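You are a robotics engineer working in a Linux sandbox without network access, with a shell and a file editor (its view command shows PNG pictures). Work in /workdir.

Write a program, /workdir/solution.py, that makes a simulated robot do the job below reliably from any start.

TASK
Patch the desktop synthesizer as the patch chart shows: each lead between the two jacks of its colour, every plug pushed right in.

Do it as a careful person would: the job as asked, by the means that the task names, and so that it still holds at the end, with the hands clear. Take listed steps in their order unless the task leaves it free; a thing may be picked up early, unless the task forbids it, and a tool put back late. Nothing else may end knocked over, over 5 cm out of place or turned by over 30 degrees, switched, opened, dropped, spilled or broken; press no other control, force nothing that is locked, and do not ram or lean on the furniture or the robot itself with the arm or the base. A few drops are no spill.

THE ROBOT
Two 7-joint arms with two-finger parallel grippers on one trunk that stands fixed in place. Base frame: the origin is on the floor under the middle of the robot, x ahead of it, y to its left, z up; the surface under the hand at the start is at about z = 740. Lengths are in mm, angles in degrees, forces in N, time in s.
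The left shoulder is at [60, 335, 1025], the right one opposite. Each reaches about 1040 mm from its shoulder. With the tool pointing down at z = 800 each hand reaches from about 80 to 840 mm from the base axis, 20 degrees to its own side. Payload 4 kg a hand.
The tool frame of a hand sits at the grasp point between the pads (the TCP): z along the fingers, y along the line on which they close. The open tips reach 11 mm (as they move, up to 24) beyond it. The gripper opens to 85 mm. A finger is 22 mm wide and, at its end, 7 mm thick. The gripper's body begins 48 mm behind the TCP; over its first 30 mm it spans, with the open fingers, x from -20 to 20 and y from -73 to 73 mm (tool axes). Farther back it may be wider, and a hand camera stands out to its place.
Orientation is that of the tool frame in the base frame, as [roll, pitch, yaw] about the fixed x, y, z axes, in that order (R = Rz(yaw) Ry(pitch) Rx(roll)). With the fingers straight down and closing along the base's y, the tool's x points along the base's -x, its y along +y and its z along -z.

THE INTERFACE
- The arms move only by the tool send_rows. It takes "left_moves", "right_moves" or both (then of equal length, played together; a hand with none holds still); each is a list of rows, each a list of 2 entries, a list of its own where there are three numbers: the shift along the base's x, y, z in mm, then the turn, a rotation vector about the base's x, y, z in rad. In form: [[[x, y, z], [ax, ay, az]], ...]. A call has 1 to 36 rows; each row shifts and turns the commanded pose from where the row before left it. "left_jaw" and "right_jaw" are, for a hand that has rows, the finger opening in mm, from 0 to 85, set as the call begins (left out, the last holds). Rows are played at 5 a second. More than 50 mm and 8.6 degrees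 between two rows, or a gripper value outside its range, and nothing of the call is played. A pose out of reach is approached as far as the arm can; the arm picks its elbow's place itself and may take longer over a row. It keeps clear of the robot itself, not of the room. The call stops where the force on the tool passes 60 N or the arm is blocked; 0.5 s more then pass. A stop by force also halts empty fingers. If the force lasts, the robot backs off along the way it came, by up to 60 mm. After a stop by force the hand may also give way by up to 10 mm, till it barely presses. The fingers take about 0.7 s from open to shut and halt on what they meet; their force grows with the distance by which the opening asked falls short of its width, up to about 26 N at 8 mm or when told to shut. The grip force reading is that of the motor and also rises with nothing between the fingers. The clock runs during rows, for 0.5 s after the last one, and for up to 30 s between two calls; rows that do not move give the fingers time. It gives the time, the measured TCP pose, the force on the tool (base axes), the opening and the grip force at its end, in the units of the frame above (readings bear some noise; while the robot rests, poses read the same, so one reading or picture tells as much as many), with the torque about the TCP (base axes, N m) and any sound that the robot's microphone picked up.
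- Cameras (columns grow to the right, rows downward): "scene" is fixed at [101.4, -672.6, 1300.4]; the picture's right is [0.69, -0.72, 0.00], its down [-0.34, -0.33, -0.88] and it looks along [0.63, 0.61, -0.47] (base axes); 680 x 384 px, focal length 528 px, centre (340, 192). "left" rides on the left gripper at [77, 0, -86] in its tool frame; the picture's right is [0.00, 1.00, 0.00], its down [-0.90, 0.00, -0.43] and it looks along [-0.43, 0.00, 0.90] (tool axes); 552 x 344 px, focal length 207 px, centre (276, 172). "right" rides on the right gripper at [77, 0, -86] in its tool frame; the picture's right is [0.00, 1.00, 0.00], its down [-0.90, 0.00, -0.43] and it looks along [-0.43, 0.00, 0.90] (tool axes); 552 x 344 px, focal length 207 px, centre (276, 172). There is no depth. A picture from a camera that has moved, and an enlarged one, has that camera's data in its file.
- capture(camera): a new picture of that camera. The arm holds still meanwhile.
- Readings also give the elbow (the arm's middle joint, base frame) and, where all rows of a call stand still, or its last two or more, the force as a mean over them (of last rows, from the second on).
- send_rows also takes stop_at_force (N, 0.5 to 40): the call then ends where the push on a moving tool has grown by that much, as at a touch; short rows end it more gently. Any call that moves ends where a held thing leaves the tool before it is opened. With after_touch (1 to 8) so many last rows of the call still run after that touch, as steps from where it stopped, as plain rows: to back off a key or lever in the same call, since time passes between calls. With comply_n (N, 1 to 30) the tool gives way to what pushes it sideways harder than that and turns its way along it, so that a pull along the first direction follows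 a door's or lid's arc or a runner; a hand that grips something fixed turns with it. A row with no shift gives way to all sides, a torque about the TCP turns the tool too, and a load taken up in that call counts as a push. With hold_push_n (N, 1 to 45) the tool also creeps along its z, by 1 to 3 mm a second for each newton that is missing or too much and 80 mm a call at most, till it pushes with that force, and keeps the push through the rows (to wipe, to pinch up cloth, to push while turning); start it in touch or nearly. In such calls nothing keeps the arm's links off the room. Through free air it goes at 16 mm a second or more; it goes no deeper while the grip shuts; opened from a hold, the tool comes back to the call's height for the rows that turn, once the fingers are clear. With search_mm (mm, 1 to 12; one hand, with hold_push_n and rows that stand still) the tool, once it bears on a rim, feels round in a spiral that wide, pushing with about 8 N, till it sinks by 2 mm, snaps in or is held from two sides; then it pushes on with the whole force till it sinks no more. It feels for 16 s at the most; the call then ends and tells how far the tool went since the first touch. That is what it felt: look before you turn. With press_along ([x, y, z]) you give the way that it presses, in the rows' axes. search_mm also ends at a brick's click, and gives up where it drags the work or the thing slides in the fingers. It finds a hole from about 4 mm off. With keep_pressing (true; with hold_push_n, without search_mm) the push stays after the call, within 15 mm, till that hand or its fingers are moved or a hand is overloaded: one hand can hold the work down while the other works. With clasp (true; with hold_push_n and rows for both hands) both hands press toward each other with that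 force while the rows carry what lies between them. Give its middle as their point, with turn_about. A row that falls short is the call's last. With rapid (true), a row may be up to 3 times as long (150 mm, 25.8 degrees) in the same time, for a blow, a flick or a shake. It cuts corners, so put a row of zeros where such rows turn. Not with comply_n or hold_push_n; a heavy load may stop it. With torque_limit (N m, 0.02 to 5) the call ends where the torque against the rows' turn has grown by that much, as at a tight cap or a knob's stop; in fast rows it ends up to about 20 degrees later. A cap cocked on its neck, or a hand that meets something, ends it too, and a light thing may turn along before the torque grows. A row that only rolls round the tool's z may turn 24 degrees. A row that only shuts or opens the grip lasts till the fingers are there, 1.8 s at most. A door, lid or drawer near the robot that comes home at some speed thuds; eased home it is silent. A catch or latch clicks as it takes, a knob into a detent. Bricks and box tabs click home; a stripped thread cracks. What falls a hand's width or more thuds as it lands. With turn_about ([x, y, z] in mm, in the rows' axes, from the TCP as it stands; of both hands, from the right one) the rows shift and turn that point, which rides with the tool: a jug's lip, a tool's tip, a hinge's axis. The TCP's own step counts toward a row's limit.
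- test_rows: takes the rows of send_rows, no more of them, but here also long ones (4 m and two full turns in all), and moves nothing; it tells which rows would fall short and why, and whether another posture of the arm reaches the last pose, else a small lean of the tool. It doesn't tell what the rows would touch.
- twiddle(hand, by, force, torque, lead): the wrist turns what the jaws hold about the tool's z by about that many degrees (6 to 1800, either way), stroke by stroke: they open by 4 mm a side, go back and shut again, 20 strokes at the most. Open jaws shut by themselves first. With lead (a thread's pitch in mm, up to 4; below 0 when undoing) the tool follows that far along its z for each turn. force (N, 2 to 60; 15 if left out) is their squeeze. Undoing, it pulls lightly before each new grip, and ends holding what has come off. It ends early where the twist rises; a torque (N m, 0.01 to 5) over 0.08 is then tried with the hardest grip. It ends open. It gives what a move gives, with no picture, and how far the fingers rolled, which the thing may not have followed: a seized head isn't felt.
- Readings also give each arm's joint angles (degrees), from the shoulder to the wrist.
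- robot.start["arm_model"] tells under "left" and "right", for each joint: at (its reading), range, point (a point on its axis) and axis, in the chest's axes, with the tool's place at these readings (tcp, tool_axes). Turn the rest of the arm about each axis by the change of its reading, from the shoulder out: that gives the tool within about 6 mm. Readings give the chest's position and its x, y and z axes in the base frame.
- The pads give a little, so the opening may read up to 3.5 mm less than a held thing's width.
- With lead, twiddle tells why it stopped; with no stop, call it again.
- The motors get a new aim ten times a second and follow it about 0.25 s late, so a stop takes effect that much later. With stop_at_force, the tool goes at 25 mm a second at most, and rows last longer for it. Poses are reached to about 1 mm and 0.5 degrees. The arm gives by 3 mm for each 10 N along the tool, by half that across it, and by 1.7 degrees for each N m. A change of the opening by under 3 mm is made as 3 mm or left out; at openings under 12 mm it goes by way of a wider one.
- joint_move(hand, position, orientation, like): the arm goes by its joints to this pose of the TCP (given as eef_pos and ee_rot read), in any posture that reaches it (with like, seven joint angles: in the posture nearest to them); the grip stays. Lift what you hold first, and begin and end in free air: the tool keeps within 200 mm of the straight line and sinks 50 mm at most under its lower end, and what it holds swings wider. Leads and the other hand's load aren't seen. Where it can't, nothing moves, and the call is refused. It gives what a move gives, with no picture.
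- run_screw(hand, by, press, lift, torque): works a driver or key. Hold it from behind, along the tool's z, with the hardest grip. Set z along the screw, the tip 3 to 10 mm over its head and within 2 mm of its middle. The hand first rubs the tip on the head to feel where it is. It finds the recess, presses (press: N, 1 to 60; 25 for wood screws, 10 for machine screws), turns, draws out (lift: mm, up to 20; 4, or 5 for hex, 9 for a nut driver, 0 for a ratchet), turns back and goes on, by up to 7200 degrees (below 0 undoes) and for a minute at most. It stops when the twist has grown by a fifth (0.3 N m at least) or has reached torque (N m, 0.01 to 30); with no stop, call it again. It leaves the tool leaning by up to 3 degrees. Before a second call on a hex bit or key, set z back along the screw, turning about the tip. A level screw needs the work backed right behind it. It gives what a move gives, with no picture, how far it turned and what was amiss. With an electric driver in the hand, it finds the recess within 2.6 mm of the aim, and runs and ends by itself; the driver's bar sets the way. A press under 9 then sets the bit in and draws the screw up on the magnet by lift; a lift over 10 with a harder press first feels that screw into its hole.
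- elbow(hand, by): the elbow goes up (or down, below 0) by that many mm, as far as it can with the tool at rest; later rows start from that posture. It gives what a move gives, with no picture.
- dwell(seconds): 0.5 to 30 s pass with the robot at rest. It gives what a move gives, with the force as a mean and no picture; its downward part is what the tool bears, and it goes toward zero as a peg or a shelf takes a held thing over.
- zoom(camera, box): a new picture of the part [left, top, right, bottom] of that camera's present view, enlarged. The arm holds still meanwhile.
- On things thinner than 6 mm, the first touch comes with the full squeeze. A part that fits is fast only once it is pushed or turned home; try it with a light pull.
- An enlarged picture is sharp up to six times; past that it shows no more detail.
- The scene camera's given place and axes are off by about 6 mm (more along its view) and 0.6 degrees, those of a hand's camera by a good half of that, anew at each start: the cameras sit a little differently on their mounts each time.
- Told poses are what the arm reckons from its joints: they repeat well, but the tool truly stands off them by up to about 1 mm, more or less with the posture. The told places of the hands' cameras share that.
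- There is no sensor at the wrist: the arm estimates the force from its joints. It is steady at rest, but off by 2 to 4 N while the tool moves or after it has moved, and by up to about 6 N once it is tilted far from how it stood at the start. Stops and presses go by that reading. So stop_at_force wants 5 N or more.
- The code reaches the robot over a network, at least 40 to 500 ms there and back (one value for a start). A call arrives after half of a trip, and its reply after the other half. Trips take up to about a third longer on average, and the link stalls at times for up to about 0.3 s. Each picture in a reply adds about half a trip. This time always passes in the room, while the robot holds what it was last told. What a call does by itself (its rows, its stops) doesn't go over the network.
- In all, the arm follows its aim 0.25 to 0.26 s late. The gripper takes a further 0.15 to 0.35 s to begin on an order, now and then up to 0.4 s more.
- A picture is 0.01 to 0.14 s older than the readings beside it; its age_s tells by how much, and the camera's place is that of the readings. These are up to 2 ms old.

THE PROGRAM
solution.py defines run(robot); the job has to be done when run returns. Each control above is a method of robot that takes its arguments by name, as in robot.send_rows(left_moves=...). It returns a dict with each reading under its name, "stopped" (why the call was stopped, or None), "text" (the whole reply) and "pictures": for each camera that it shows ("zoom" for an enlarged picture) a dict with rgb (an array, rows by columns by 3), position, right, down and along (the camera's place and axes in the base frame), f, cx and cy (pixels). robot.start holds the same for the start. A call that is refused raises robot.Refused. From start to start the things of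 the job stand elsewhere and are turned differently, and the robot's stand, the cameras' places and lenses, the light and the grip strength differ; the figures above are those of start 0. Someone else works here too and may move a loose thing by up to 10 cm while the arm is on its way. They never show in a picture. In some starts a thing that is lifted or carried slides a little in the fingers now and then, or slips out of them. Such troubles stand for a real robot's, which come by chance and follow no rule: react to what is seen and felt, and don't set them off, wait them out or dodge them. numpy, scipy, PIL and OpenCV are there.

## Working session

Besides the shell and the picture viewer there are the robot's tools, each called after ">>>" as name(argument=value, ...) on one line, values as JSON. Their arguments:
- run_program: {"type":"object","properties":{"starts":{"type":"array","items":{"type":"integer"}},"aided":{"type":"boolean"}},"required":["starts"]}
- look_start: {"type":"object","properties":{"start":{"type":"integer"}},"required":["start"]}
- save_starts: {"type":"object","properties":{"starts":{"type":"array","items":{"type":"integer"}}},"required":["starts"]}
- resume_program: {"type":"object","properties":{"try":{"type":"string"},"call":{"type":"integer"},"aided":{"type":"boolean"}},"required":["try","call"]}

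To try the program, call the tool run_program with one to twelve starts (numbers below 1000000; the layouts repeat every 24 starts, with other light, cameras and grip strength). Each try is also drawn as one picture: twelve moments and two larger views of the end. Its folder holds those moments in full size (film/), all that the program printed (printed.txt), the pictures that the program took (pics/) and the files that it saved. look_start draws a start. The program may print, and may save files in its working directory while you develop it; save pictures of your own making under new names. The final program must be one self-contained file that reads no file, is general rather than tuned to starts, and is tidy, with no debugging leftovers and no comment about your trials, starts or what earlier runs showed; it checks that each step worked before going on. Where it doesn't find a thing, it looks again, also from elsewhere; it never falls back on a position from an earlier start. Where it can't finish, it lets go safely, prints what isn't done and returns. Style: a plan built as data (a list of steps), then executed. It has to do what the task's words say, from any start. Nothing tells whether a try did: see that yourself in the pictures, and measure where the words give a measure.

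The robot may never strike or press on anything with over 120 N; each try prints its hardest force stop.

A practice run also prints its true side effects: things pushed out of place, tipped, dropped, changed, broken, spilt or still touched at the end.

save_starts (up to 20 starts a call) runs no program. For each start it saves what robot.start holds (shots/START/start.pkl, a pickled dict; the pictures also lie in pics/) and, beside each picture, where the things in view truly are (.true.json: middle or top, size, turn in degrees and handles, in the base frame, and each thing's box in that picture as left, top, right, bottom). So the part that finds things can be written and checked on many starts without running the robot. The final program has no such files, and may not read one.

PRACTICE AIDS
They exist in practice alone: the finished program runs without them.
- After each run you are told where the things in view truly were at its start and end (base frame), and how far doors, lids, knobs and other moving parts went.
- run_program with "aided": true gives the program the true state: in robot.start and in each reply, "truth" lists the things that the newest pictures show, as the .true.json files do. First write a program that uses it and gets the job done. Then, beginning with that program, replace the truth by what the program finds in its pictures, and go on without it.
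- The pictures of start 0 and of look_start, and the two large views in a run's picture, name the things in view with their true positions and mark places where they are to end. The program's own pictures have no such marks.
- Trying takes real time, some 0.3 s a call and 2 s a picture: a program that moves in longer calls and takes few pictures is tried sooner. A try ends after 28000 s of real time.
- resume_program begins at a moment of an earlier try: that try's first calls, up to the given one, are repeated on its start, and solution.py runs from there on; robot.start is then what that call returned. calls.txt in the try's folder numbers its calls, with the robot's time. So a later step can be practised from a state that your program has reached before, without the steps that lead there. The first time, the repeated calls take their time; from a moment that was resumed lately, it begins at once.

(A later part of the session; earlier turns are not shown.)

```bash
cd /workdir; ls -la runs/004_start0 runs/004_start0/pics; cat runs/004_start0/calls.txt; head -c 5000 runs/004_start0/printed.txt | tail -c 2500
```

```text
runs/004_start0:
total 1336
drwxr-xr-x 4 agent agent    4096 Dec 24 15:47 .
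drwxr-xr-x 4 agent agent    4096 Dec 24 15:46 ..
-rw-r--r-- 1 agent agent     293 Jan  1  1970 calls.txt
drwxr-xr-x 2 agent agent    4096 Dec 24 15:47 film
-rw-r--r-- 1 agent agent 1333277 Jan  1  1970 film.png
drwxr-xr-x 2 agent agent    4096 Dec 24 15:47 pics
-rw-r--r-- 1 agent agent    7212 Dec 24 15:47 printed.txt
-rw-r--r-- 1 agent agent    1796 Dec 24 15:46 solution.py

runs/004_start0/pics:
total 5204
drwxr-xr-x 2 agent agent   4096 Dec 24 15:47 .
drwxr-xr-x 4 agent agent   4096 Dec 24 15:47 ..
-rw-r--r-- 1 agent agent    193 Jan  1  1970 000_left.json
-rw-r--r-- 1 agent agent 301101 Jan  1  1970 000_left.png
-rw-r--r-- 1 agent agent    196 Jan  1  1970 000_right.json
-rw-r--r-- 1 agent agent 285040 Jan  1  1970 000_right.png
-rw-r--r-- 1 agent agent    197 Jan  1  1970 000_scene.json
-rw-r--r-- 1 agent agent 412757 Jan  1  1970 000_scene.png
-rw-r--r-- 1 agent agent    198 Jan  1  1970 001_zoom.json
-rw-r--r-- 1 agent agent 396988 Jan  1  1970 001_zoom.png
-rw-r--r-- 1 agent agent    198 Jan  1  1970 002_zoom.json
-rw-r--r-- 1 agent agent 420221 Jan  1  1970 002_zoom.png
-rw-r--r-- 1 agent agent    199 Jan  1  1970 003_zoom.json
-rw-r--r-- 1 agent agent 386971 Jan  1  1970 003_zoom.png
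-rw-r--r-- 1 agent agent    191 Jan  1  1970 007_right.json
-rw-r--r-- 1 agent agent 298588 Jan  1  1970 007_right.png
-rw-r--r-- 1 agent agent    191 Jan  1  1970 008_zoom.json
-rw-r--r-- 1 agent agent 292949 Jan  1  1970 008_zoom.png
-rw-r--r-- 1 agent agent    189 Jan  1  1970 009_zoom.json
-rw-r--r-- 1 agent agent 253236 Jan  1  1970 009_zoom.png
-rw-r--r-- 1 agent agent    194 Jan  1  1970 011_right.json
-rw-r--r-- 1 agent agent 279176 Jan  1  1970 011_right.png
-rw-r--r-- 1 agent agent    192 Jan  1  1970 012_zoom.json
-rw-r--r-- 1 agent agent 241933 Jan  1  1970 012_zoom.png
-rw-r--r-- 1 agent agent    192 Jan  1  1970 015_right.json
-rw-r--r-- 1 agent agent 279501 Jan  1  1970 015_right.png
-rw-r--r-- 1 agent agent    197 Jan  1  1970 016_scene.json
-rw-r--r-- 1 agent agent 392684 Jan  1  1970 016_scene.png
-rw-r--r-- 1 agent agent    197 Jan  1  1970 017_zoom.json
-rw-r--r-- 1 agent agent 403791 Jan  1  1970 017_zoom.png
-rw-r--r-- 1 agent agent    194 Jan  1  1970 019_right.json
-rw-r--r-- 1 agent agent 300519 Jan  1  1970 019_right.png
-rw-r--r-- 1 agent agent    193 Jan  1  1970 020_zoom.json
-rw-r--r-- 1 agent agent 280453 Jan  1  1970 020_zoom.png
1 0.1 s zoom
2 0.4 s zoom
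3 0.7 s zoom
4 4.0 s send_rows
5 7.2 s send_rows
6 7.4 s capture
7 7.7 s zoom
8 7.9 s zoom
9 10.5 s send_rows
10 10.7 s capture
11 11.2 s zoom
12 12.6 s send_rows
13 12.8 s capture
14 13.1 s capture
15 13.3 s zoom
16 16.6 s send_rows
17 16.8 s capture
18 17.1 s zoom
, -399.0, 756.0], [754.0, -243.0, 759.0], [716.0, -244.0, 759.0]], 'top_z': 759.0}]
2.02 times; it has an f, cx and cy of its own {'position': array([ 101.4, -672.6, 1300.4]), 'right': array([ 0.6945, -0.7195,  0.    ]), 'down': array([-0.3393, -0.3275, -0.8818]), 'along': array([ 0.6345,  0.6124, -0.4715]), 'f': 1066.1, 'cx': 158.1, 'cy': 307.2, 'age_s': 0.115, 'rgb': (384, 680, 3)}
time: 4.0
left_eef_pos: [429.7, 399.0, 1099.1]
left_ee_rot: [-179.9, -0.1, -179.9]
left_force: [1.3, 0.3, 0.9]
left_torque: [0.02, 0.24, -0.02]
left_width: 85.3
left_grasp_force: 0.1
left_joint angles: [-56.2, 17.0, -61.1, 85.8, 14.7, 86.1, 175.1]
left_elbow: [117.9, 432.0, 1428.9]
right_eef_pos: [501.8, -209.1, 1047.1]
right_ee_rot: [180.0, 0.0, 179.9]
right_force: [-1.0, 0.0, 0.0]
right_torque: [0.05, -0.1, -0.12]
right_width: 85.3
right_grasp_force: 0.1
right_joint angles: [-15.1, 28.3, -49.6, 79.2, 21.4, 82.1, 146.0]
right_elbow: [246.9, -388.1, 1398.1]
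left joints allow a turn about the tool's z of: [40.0, -360.0]
chest position: [-0.0, 0.1, 1024.8]
chest axes: [[1.0, 0.0, 0.0], [0.0, 1.0, 0.0], [0.0, 0.0, 1.0]]
[]
time: 7.2
left_eef_pos: [430.1, 399.5, 1099.4]
left_ee_rot: [-179.9, -0.1, -179.9]
left_force: [2.2, -0.1, 0.7]
left_torque: [0.05, 0.37, 0.0]
left_width: 85.3
left_grasp_force: 0.1
left_joint angles: [-56.2, 17.0, -61.0, 85.6, 14.7, 86.1, 175.2]
left_elbow: [118.1, 432.8, 1428.9]
right_eef_pos: [693.5, -5.9, 903.2]
right_ee_rot: [180.0, 0.1, 179.9]
right_force: [-1.4, -0.9, 0.1]
right_torque: [0.24, -0.19, 0.0]
right_width: 85.3
right_grasp_force: 0.0
right_joint angles: [26.9, 75.4, -35.6, 1.1, 35.4, 103.6, 152.4]
right_elbow: [425.0, -151.9, 1134.2]
right hand out of reach, approached as far as the arm can: row 10 (row 10: joint 4 at its end (1 is at the shoulder); short by 9.0 mm and 0.0 degrees)
right joints allow a turn about the tool's z of: [320.0, -20.0]
chest position: [-0.0, 0.1, 1024.8]
chest axes: [[1.0, 0.0, 0.0], [0.0, 1.0, 0.0], [0.0, 0.0, 1.0]]
[]
taken
{'position': array([616.1,  -6.3, 990.1]), 'right': array([1.4e-03, 1.0e+00, 9.0e-04]), 'down': array([ 0.9021, -0.0016,  0.4316]), 'along': array([ 4.316e-01,  3.000e-04, -9.021e-01]), 'f': 285.4, 'cx': 276.0, 'cy': 181.6, 'age_s': 0.104, 'rgb': (344, 552, 3)}
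{'position': array([616.1,  -6.3, 990.2]), 'right': array([0.0013, 1.    , 0.0011]), 'down': array([ 0.902 , -0.0016,  0.4317]), 'along': array([ 4.317e-01,  4.000e-04, -9.020e-01]), 'f': 713.5, 'cx': 276.0, 'cy': 247.7, 'age_s': 0.107, '
```

```bash
cd /workdir; cat > mont.py <<'EOF'
import sys, cv2, numpy as np
def mont(files, out, cols=2, scale=1.0):
    ims=[]
    for f in files:
        im=cv2.imread(f) if isinstance(f,str) else f
        if scale!=1: im=cv2.resize(im,None,fx=scale,fy=scale,interpolation=cv2.INTER_CUBIC if scale>1 else cv2.INTER_AREA)
        im=im.copy()
        if isinstance(f,str): cv2.putText(im,f.split('/')[-1][:-4],(4,14),0,0.45,(0,255,255),1)
        ims.append(im)
    H=max(i.shape[0] for i in ims); W=max(i.shape[1] for i in ims)
    rows=(len(ims)+cols-1)//cols
    g=np.zeros((rows*H,cols*W,3),np.uint8)
    for k,i in enumerate(ims): g[(k//cols)*H:(k//cols)*H+i.shape[0],(k%cols)*W:(k%cols)*W+i.shape[1]]=i
    cv2.imwrite(out,g)
if __name__=='__main__':
    mont(sys.argv[4:],sys.argv[1],int(sys.argv[2]),float(sys.argv[3]))
EOF
P=runs/004_start0/pics; python3 mont.py v/a.png 2 1.4 $P/001_zoom.png $P/002_zoom.png $P/003_zoom.png $P/017_zoom.png;  python3 mont.py v/b.png 3 1.2 $P/007_right.png $P/008_zoom.png $P/009_zoom.png $P/011_right.png $P/012_zoom.png $P/015_right.png $P/019_right.png $P/020_zoom.png
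```

```text
(no output)
```

View /workdir/v/a.png

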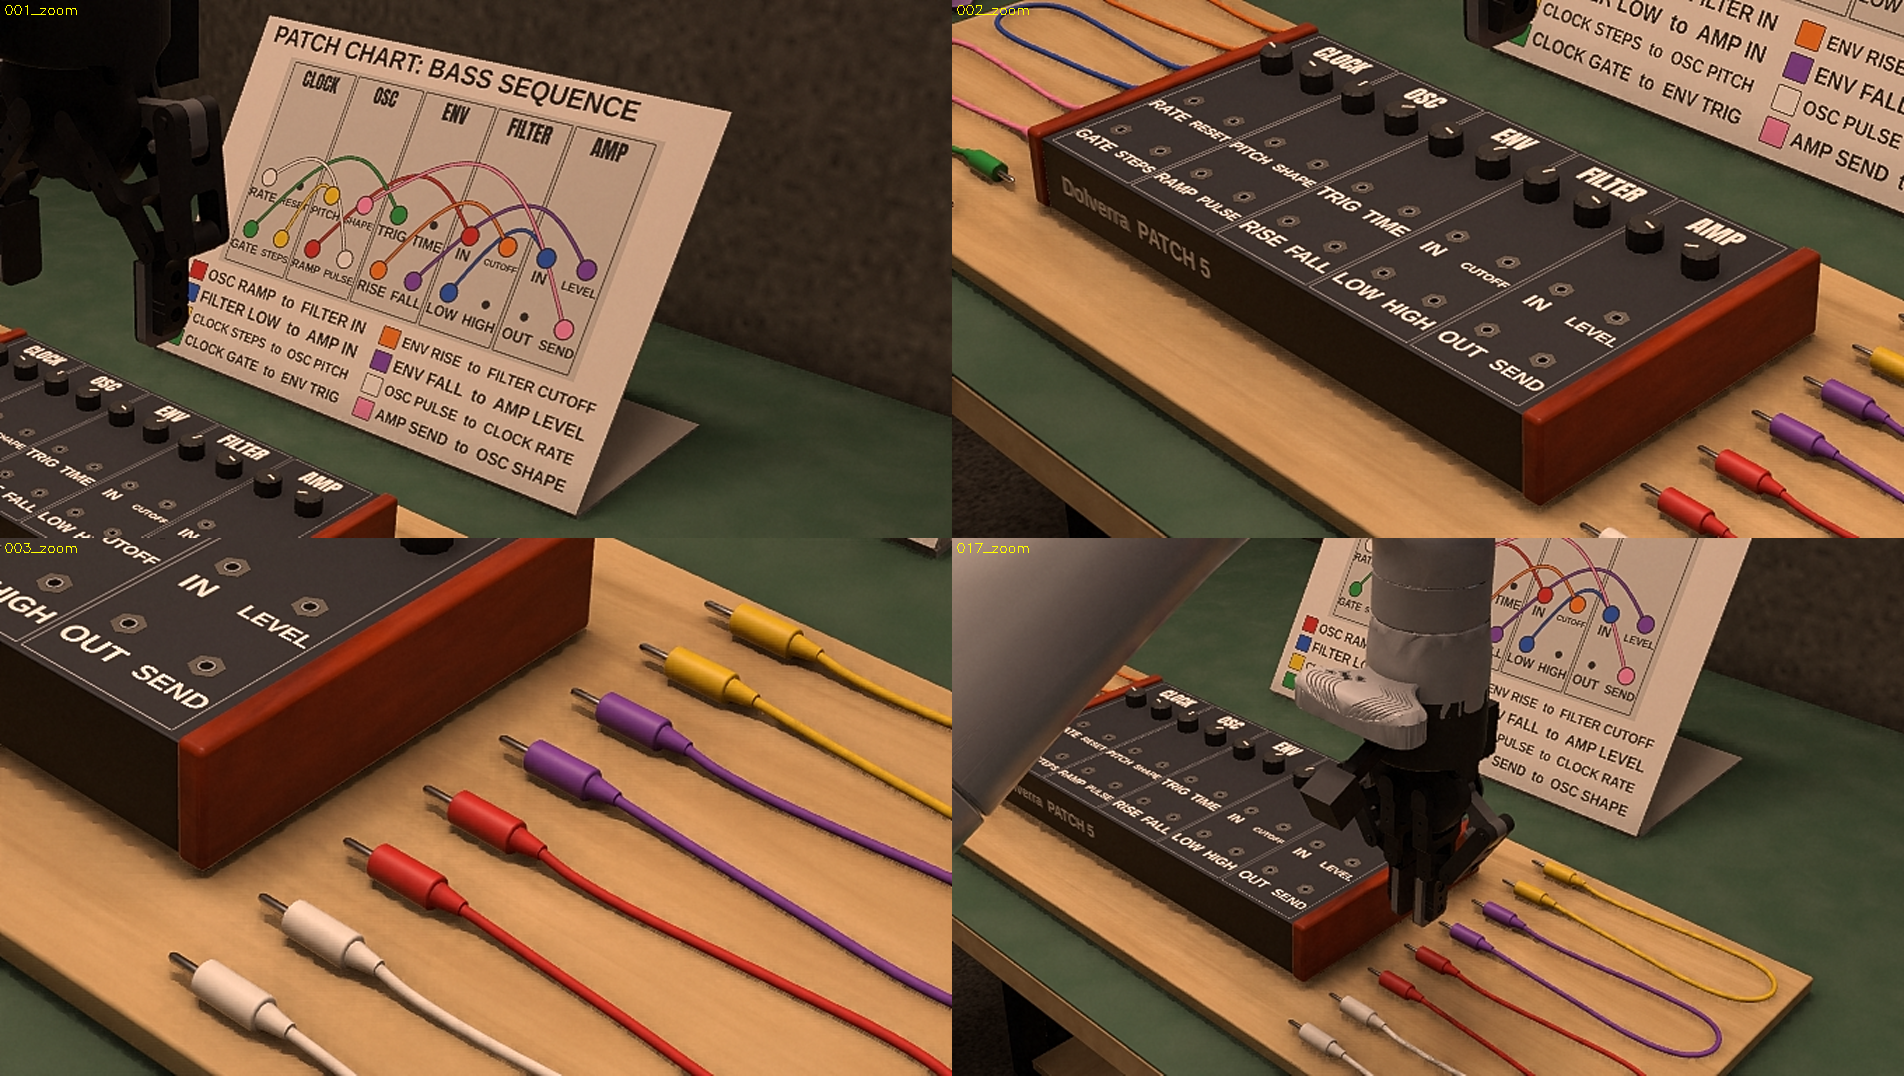

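View /workdir/v/b.png

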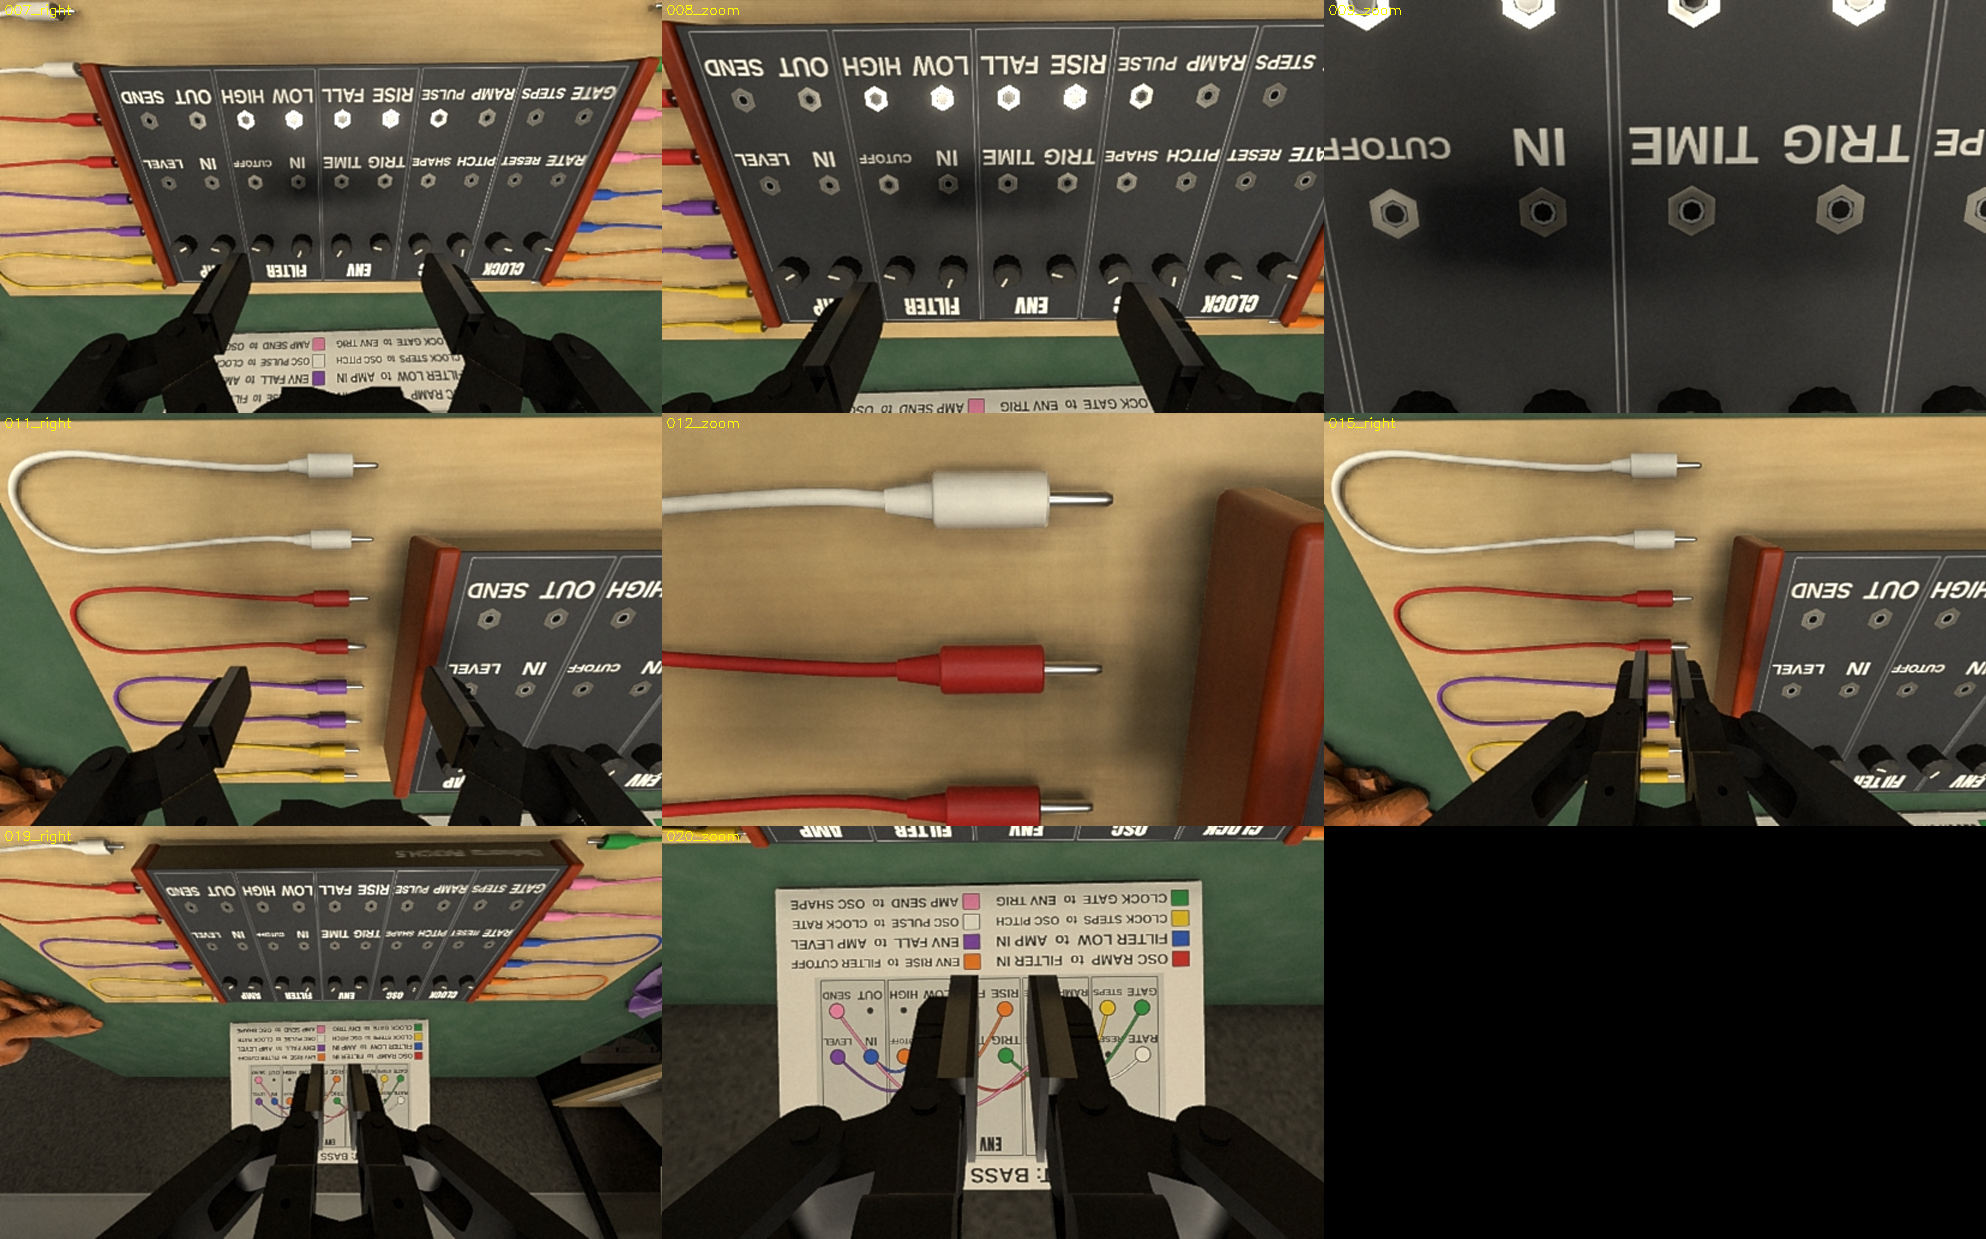

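```bash
cd /workdir; cat > util.py <<'EOF'
import json, cv2, numpy as np
def load(p):
    c=json.load(open(p+'.json'))
    for k in ('position','right','down','along'): c[k]=np.array(c[k],float)
    c['rgb']=cv2.imread(p+'.png')[:,:,::-1].copy()
    return c
def ray(c,u,v):
    d=c['along']+c['right']*(u-c['cx'])/c['f']+c['down']*(v-c['cy'])/c['f']
    return d/np.linalg.norm(d)
def onz(c,u,v,z):
    d=ray(c,u,v); return c['position']+d*(z-c['position'][2])/d[2]
def proj(c,P):
    q=np.asarray(P,float)-c['position']; z=q@c['along']
    return np.stack([c['cx']+c['f']*(q@c['right'])/z, c['cy']+c['f']*(q@c['down'])/z],-1)
def tri(obs):
    A=np.zeros((3,3));b=np.zeros(3)
    for c,u,v in obs:
        d=ray(c,u,v);M=np.eye(3)-np.outer(d,d);A+=M;b+=M@c['position']
    return np.linalg.solve(A,b)
def ortho(c,z,x0,x1,y0,y1,s):
    X,Y=np.meshgrid(np.arange(x1,x0,-1/s),np.arange(y1,y0,-1/s),indexing='ij')
    uv=proj(c,np.stack([X,Y,np.full_like(X,z)],-1)).astype(np.float32)
    return cv2.remap(c['rgb'],uv[...,0]-0.5,uv[...,1]-0.5,cv2.INTER_CUBIC)
EOF
python3 -c "
from util import *
P='runs/004_start0/pics/'
a=load(P+'007_right');b=load(P+'011_right');c=load(P+'019_right')
# SEND, OUT, HIGH, LEVEL
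for n,pa,pb in [('SEND',(149.5,120.5),(489,619-413)),('OUT',(198,120.5),(556,619-413)),('HIGH',(246,120),(623,618-413)),('IN',(212,183),(525,690-413))]:
    print(n,tri([(a,pa[0]/1.2,pa[1]/1.2),(b,pb[0]/1.2,pb[1]/1.2)]))
o=ortho(a,794,520,900,-300,320,2.5)
for x in range(550,900,50): cv2.line(o,(0,int((900-x)*2.5)),(20,int((900-x)*2.5)),(255,255,0)); cv2.putText(o,str(x),(22,int((900-x)*2.5)+4),0,.4,(255,255,0))
for y in range(-300,320,50): cv2.line(o,(int((320-y)*2.5),0),(int((320-y)*2.5),20),(255,255,0)); cv2.putText(o,str(y),(int((320-y)*2.5),32),0,.4,(255,255,0))
cv2.imwrite('v/a.png',o[:,:,::-1])
z=load(P+'012_zoom')
for n,u,v in [('tip',1102,669),('bodyfront',1044,669),('bodyback',941,669),('relief',897,669),('e1',990,646),('e2',990,693),('p1',1070,664),('p2',1070,675)]:
    print(n,onz(z,(u-662)/1.2,(v-413)/1.2,760))
"
```

```text
SEND [ 637.97699717 -138.31628563  799.74609685]
OUT [ 638.06397878 -103.13693634  799.57137366]
HIGH [637.68044356 -68.15454769 799.43556782]
IN [ 686.1720306  -103.04722084  799.32271197]
tip [ 642.07998252 -194.83864462  760.        ]
bodyfront [ 642.0870479  -208.40680703  760.        ]
bodyback [ 642.09959202 -232.49619879  760.        ]
relief [ 642.1049495  -242.78455386  760.        ]
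e1 [ 636.44462185 -221.03138207  760.        ]
e2 [ 648.16992029 -221.04329423  760.        ]
p1 [ 640.84149458 -202.38377428  760.        ]
p2 [ 643.58537467 -202.25356611  760.        ]
```

View /workdir/v/a.png

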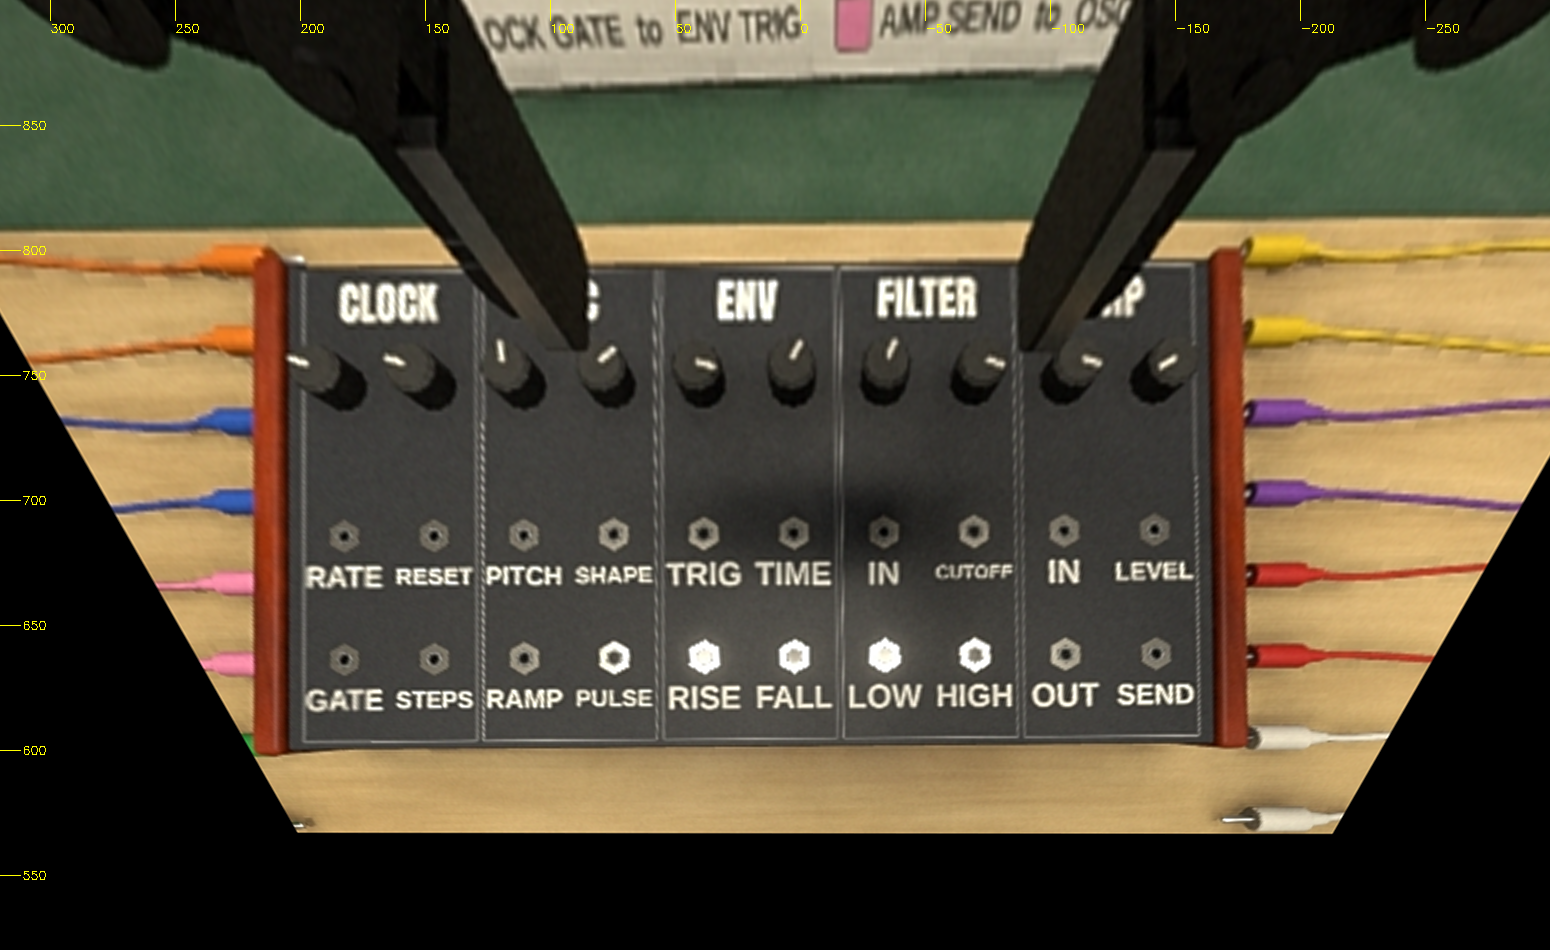

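```bash
cd /workdir; cat > lib0.py <<'EOF'
import numpy as np, pickle, time
from scipy.spatial.transform import Rotation as Rot
def unit(v):
    v=np.array(v,float); return v/np.linalg.norm(v)
def frame(z,x):
    z=unit(z); x=np.array(x,float); x=unit(x-z*(x@z)); return np.stack([x,np.cross(z,x),z],1)
class B:
    def __init__(s,robot): s.robot=robot; s.r=robot.start
    def pose(s,h):
        return np.array(s.r[h+'_eef_pos']), Rot.from_euler('xyz', s.r[h+'_ee_rot'], degrees=True).as_matrix()
    def rep(s,h,tag=''):
        r=s.r
        extra=[l for l in r['text'].split('\n') if not l.startswith(('left_','right_','time','chest','left joints','right joints'))]
        print(tag,'t',r['time'],h,r[h+'_eef_pos'],r[h+'_ee_rot'],'F',r[h+'_force'],'w',r[h+'_width'],r[h+'_grasp_force'],'q',r[h+'_joint angles'],r['stopped'],extra)
    def rows(s,h,p,R,v=35,a=7):
        p0,R0=s.pose(h)
        if R is None: R=R0
        d=np.array(p)-p0; w=Rot.from_matrix(R@R0.T).as_rotvec()
        n=int(max(np.ceil(np.linalg.norm(d)/v),np.ceil(np.degrees(np.linalg.norm(w))/a),1))
        return [[list(d/n),list(w/n)]]*n
    def go(s,h,p,R=None,v=35,a=7,tag='',**kw):
        rows=s.rows(h,p,R,v,a)
        for k in range(0,len(rows),36):
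            s.r=s.robot.send_rows(**{h+'_moves':rows[k:k+36]},**kw)
        s.rep(h,tag)
    def jaw(s,h,w,n=1):
        s.r=s.robot.send_rows(**{h+'_moves':[[[0,0,0],[0,0,0]]]*n,h+'_jaw':w}); s.rep(h,'jaw')
    def look(s,cam,P,size):
        if cam=='scene': c=s.robot.start['pictures'].get('scene') or s.scene
        else:
            p,R=s.pose(cam); c=dict(position=p+R@[77,0,-86],right=R[:,1],down=R@[-.903,0,-.429],along=R@[-.429,0,.903],f=207.4,cx=276,cy=172)
        q=np.array(P)-c['position']; z=q@c['along']; u=c['cx']+c['f']*(q@c['right'])/z; v=c['cy']+c['f']*(q@c['down'])/z
        W,H=2*c['cx'],2*c['cy']; hh=min(max(c['f']*size/z/2,H/12),H/2); hw=hh*W/H
        u=np.clip(u,hw,W-hw); v=np.clip(v,hh,H-hh)
        return s.robot.zoom(camera=cam,box=[int(u-hw),int(v-hh),int(u+hw),int(v+hh)])['pictures']['zoom']
EOF
cat lib0.py > solution.py; cat >> solution.py <<'EOF'
def run(robot):
    b=B(robot); t0=time.time()
    e=np.radians(35); h='right'
    a=np.array([0,1.,0]); up=np.array([0,0,1.])
    R=frame(a*np.cos(e)-up*np.sin(e),up)
    corner=np.array([602,-221.5,754.0])
    tcp=corner-R@[-11,0,24]
    b.go(h,tcp+[0,0,60],R,right_jaw=26)
    robot.capture(camera=h)
    b.go(h,tcp+[0,0,8],R,v=15)
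    b.go(h,tcp+[0,0,-4],R,v=1,stop_at_force=6)
    b.look('scene',corner,80)
    b.look(h,corner,60)
    p,_=b.pose(h)
    b.go(h,p+[0,0,1.2],R)
    b.jaw(h,0)
    b.look('scene',corner,80)
    b.look(h,corner,60)
    b.go(h,tcp+[0,0,100],R,v=20)
    b.look('scene',corner+[0,-50,60],300)
    b.look(h,corner+[0,0,100],60)
    R2=frame([np.sin(e),0,-np.cos(e)],-up)
    b.go(h,tcp+[0,0,200],R,v=20)
    b.look('scene',corner+[0,-50,100],400)
    b.go(h,[600,-150,930],R2,v=20)
    b.look('scene',corner+[0,0,100],400)
    b.look(h,b.pose(h)[0]+R2@[0,0,20],60)
    b.go(h,[620,-138,850],R2,v=20)
    b.look('scene',corner+[0,0,50],400)
    robot.capture(camera=h)
    print('real',time.time()-t0)
EOF
```

```text
(no output)
```

>>> run_program(starts=[0])

```text
start 0: the program ran to its end; ended at 24 s after 21 calls; force stops 0; side effects: patch white b is still touched; picture: runs/005_start0/film.png
truly, at the start (base frame, mm): red synth lead middle [660.0, -328.0, 756.0]; red patch plug middle [640.0, -220.0, 760.0], turned -178.0 degrees; red patch plug middle [678.0, -220.0, 760.0], turned 0.0 degrees; blue synth lead middle [730.0, 365.0, 756.0]; blue patch plug middle [712.0, 256.0, 760.0], turned 178.0 degrees; blue patch plug middle [750.0, 257.0, 760.0], turned 2.0 degrees; yellow synth lead middle [812.0, -327.0, 756.0]; yellow patch plug middle [792.0, -219.0, 760.0], turned -178.0 degrees; yellow patch plug middle [830.0, -219.0, 760.0], turned 0.0 degrees; green synth lead middle [578.0, 363.0, 756.0]; green patch plug middle [560.0, 255.0, 760.0], turned 178.0 degrees; green patch plug middle [598.0, 255.0, 760.0], turned 3.0 degrees; orange synth lead middle [806.0, 365.0, 756.0]; orange patch plug middle [788.0, 257.0, 760.0], turned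 179.0 degrees; orange patch plug middle [826.0, 257.0, 760.0], turned 3.0 degrees; purple synth lead middle [736.0, -328.0, 756.0]
truly, at the end (base frame, mm): red synth lead middle [660.0, -328.0, 756.0]; red patch plug middle [640.0, -220.0, 760.0], turned -179.0 degrees; red patch plug middle [678.0, -220.0, 760.0], turned 0.0 degrees; blue synth lead middle [730.0, 365.0, 756.0]; blue patch plug middle [712.0, 256.0, 760.0], turned 180.0 degrees; blue patch plug middle [750.0, 257.0, 760.0], turned 2.0 degrees; yellow synth lead middle [812.0, -327.0, 756.0]; yellow patch plug middle [792.0, -219.0, 760.0], turned -178.0 degrees; yellow patch plug middle [830.0, -219.0, 760.0], turned 0.0 degrees; green synth lead middle [578.0, 363.0, 756.0]; green patch plug middle [560.0, 255.0, 760.0], turned 180.0 degrees; green patch plug middle [598.0, 255.0, 760.0], turned 1.0 degrees; orange synth lead middle [806.0, 365.0, 756.0]; orange patch plug middle [788.0, 257.0, 760.0], turned 180.0 degrees; orange patch plug middle [826.0, 257.0, 760.0], turned 1.0 degrees; purple synth lead middle [736.0, -328.0, 756.0]
 t 3.6 right [602.6, -234.6, 837.4] [-179.6, -55.1, 89.8] F [-0.1, 1.3, -0.6] w 25.5 0.1 q [-37.1, 66.2, -41.2, 79.2, -19.2, 57.9, 114.9] None []
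 t 5.4 right [601.7, -234.8, 783.9] [179.8, -54.9, 89.9] F [-0.4, 0.1, -0.5] w 25.5 0.1 q [-36.9, 71.5, -40.3, 79.2, -17.8, 53.9, 118.3] None []
 t 8.8 right [601.6, -235.2, 776.5] [179.9, -54.9, 89.9] F [-1.1, 0.5, 0.5] w 25.5 0.3 q [-36.8, 72.3, -40.2, 78.9, -17.6, 53.7, 118.6] stopped in row 12 (right hand): the force on the tool changed by as much as was asked; the commanded pose now lies on the row's line, as far along as the tool got ["stopped in row 12 (right hand): the force on the tool changed by as much as was asked; the commanded pose now lies on the row's line, as far along as the tool got"]
 t 10.3 right [601.3, -235.1, 777.5] [179.9, -54.9, 90.5] F [-0.3, 1.0, -0.7] w 25.5 0.0 q [-36.6, 72.3, -40.1, 78.4, -17.3, 54.4, 118.6] None []
jaw t 11.7 right [601.4, -235.1, 777.5] [179.9, -54.9, 90.5] F [-0.3, 0.9, -0.6] w 11.6 25.9 q [-36.6, 72.3, -40.1, 78.4, -17.3, 54.4, 118.6] None []
 t 14.1 right [601.1, -234.8, 877.4] [-179.8, -55.2, 89.7] F [0.3, 0.7, -2.1] w 11.6 26.1 q [-38.0, 62.3, -42.9, 79.6, -19.5, 60.0, 112.0] None []
 t 16.4 right [602.9, -235.3, 976.5] [180.0, -54.9, 90.2] F [0.0, -0.3, -2.0] w 11.6 25.4 q [-38.4, 53.8, -45.2, 75.4, -21.1, 68.8, 104.7] None []
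 t 20.9 right [599.2, -150.0, 930.1] [-180.0, 34.9, -179.7] F [0.0, -0.3, 0.4] w 11.6 25.5 q [14.7, 26.6, -15.8, 108.8, 61.1, 25.2, 101.2] None []
 t 23.3 right [620.3, -137.8, 849.4] [179.7, 34.9, 179.4] F [-1.2, -0.8, 0.9] w 11.6 25.6 q [27.0, 36.6, 0.7, 109.0, 80.6, 14.7, 76.9] None []
real 58.05798029899597
```

```bash
cd /workdir; P=runs/005_start0/pics; python3 mont.py v/a.png 3 1 $(ls $P/*.png | grep -v 000_)
```

```text
(no output)
```

View /workdir/v/a.png

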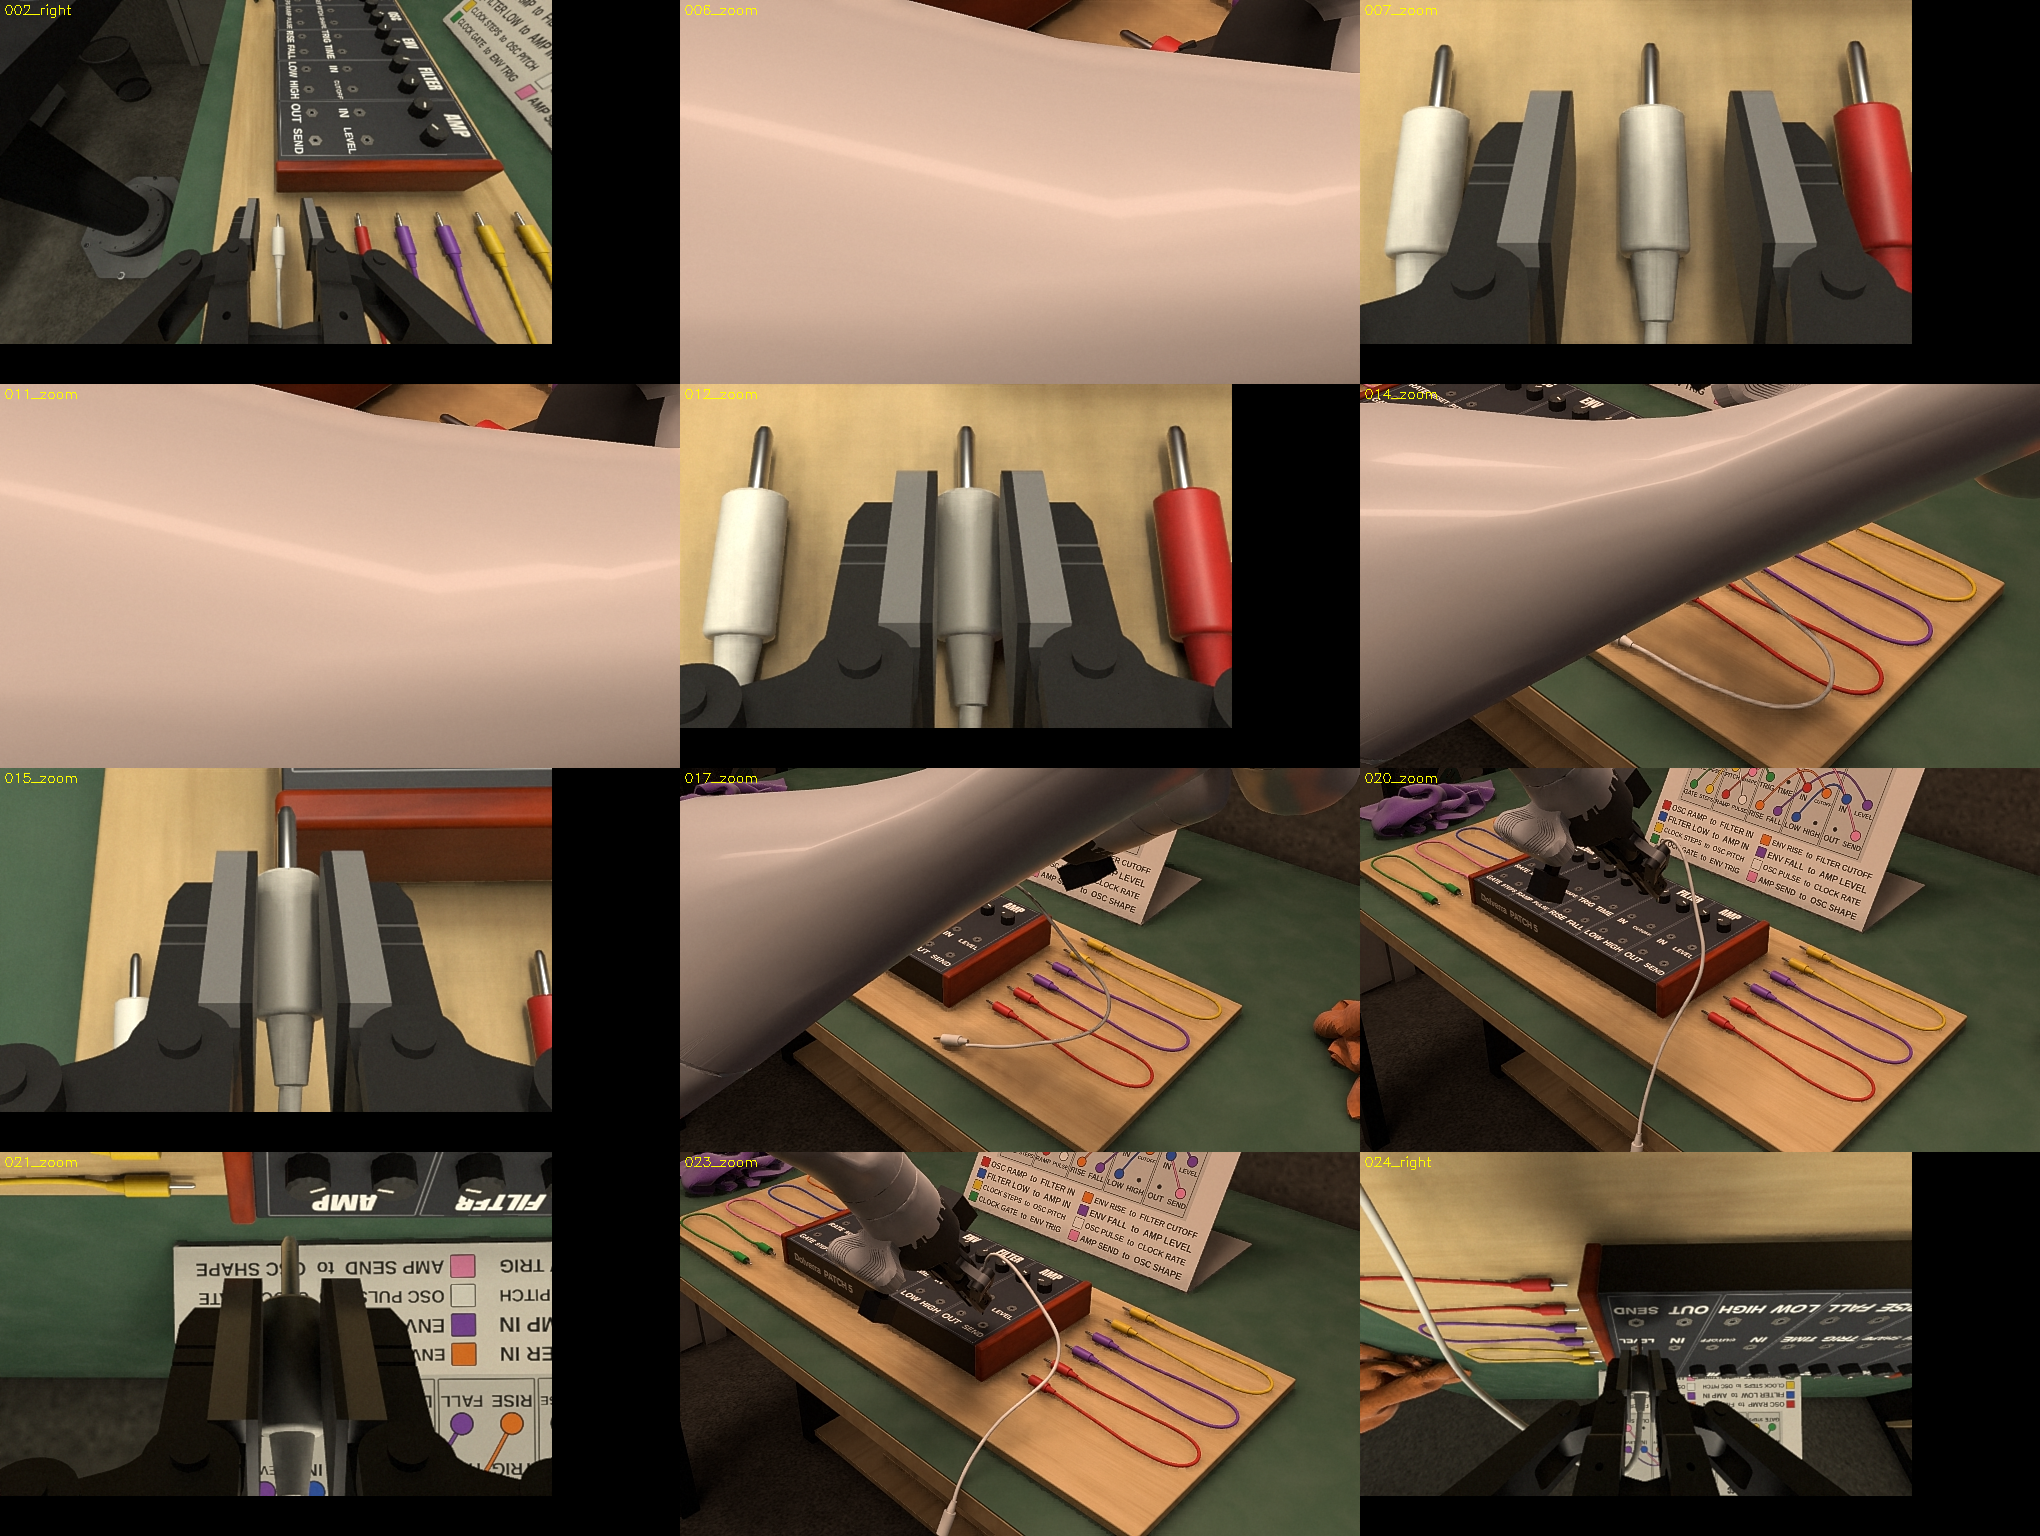

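View /workdir/runs/005_start0/film.png

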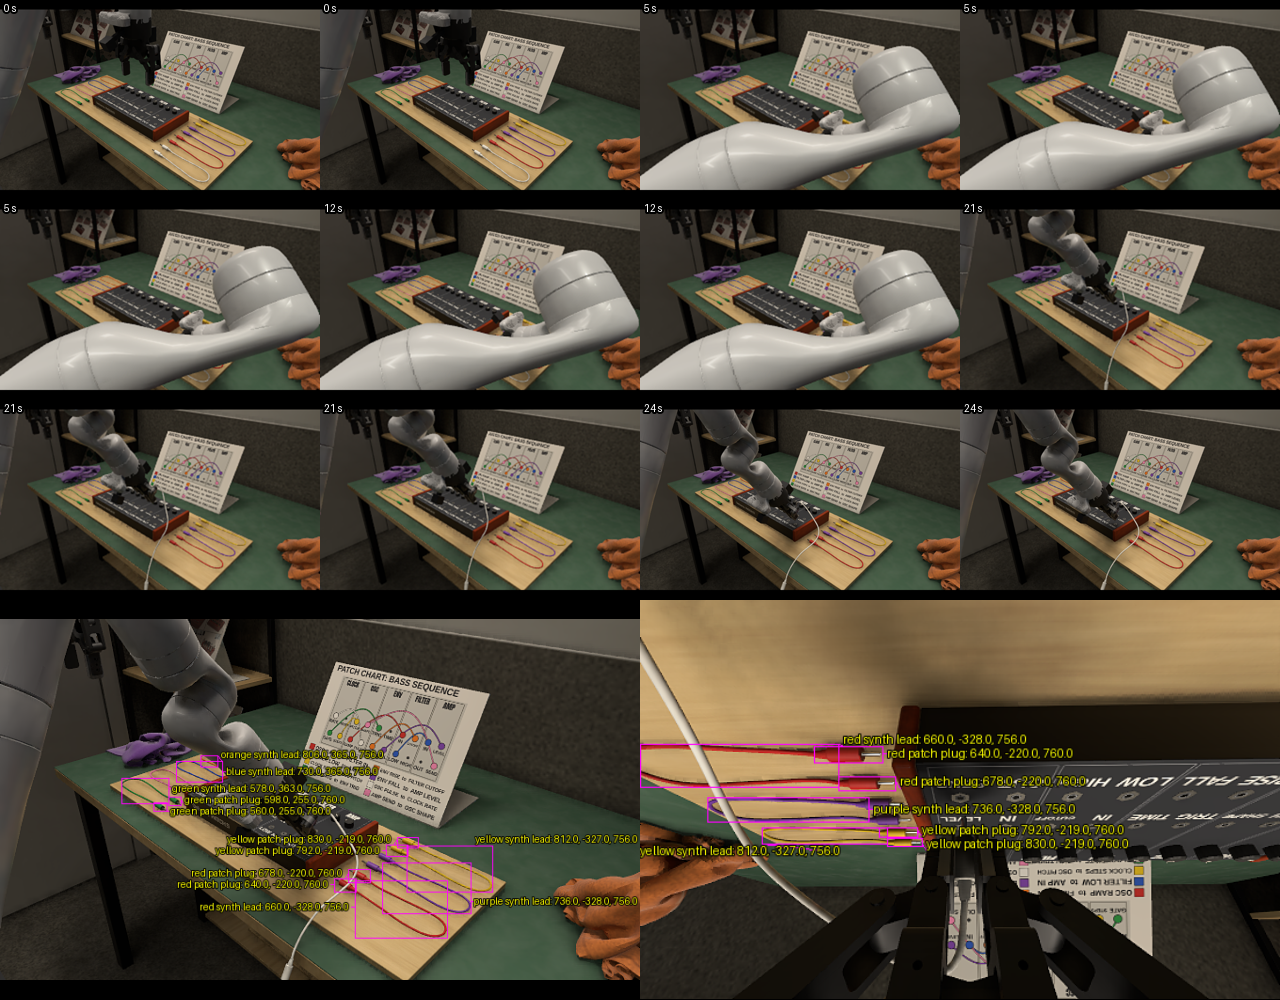

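```bash
cd /workdir; ls -la runs/005_start0/film; python3 -c "
from PIL import Image; import glob
for f in sorted(glob.glob('runs/005_start0/film/*.png'))[:3]: print(f, Image.open(f).size)"
```

```text
total 3260
drwxr-xr-x 2 agent agent   4096 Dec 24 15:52 .
drwxr-xr-x 4 agent agent   4096 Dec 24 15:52 ..
-rw-r--r-- 1 agent agent 315955 Jan  1  1970 00_0s.png
-rw-r--r-- 1 agent agent 315955 Jan  1  1970 01_0s.png
-rw-r--r-- 1 agent agent 244778 Jan  1  1970 02_5s.png
-rw-r--r-- 1 agent agent 244778 Jan  1  1970 03_5s.png
-rw-r--r-- 1 agent agent 244778 Jan  1  1970 04_5s.png
-rw-r--r-- 1 agent agent 245555 Jan  1  1970 05_12s.png
-rw-r--r-- 1 agent agent 245555 Jan  1  1970 06_12s.png
-rw-r--r-- 1 agent agent 270871 Jan  1  1970 07_21s.png
-rw-r--r-- 1 agent agent 270871 Jan  1  1970 08_21s.png
-rw-r--r-- 1 agent agent 270871 Jan  1  1970 09_21s.png
-rw-r--r-- 1 agent agent 316921 Jan  1  1970 10_24s.png
-rw-r--r-- 1 agent agent 316921 Jan  1  1970 11_24s.png
runs/005_start0/film/00_0s.png (640, 400)
runs/005_start0/film/01_0s.png (640, 400)
runs/005_start0/film/02_5s.png (640, 400)
```

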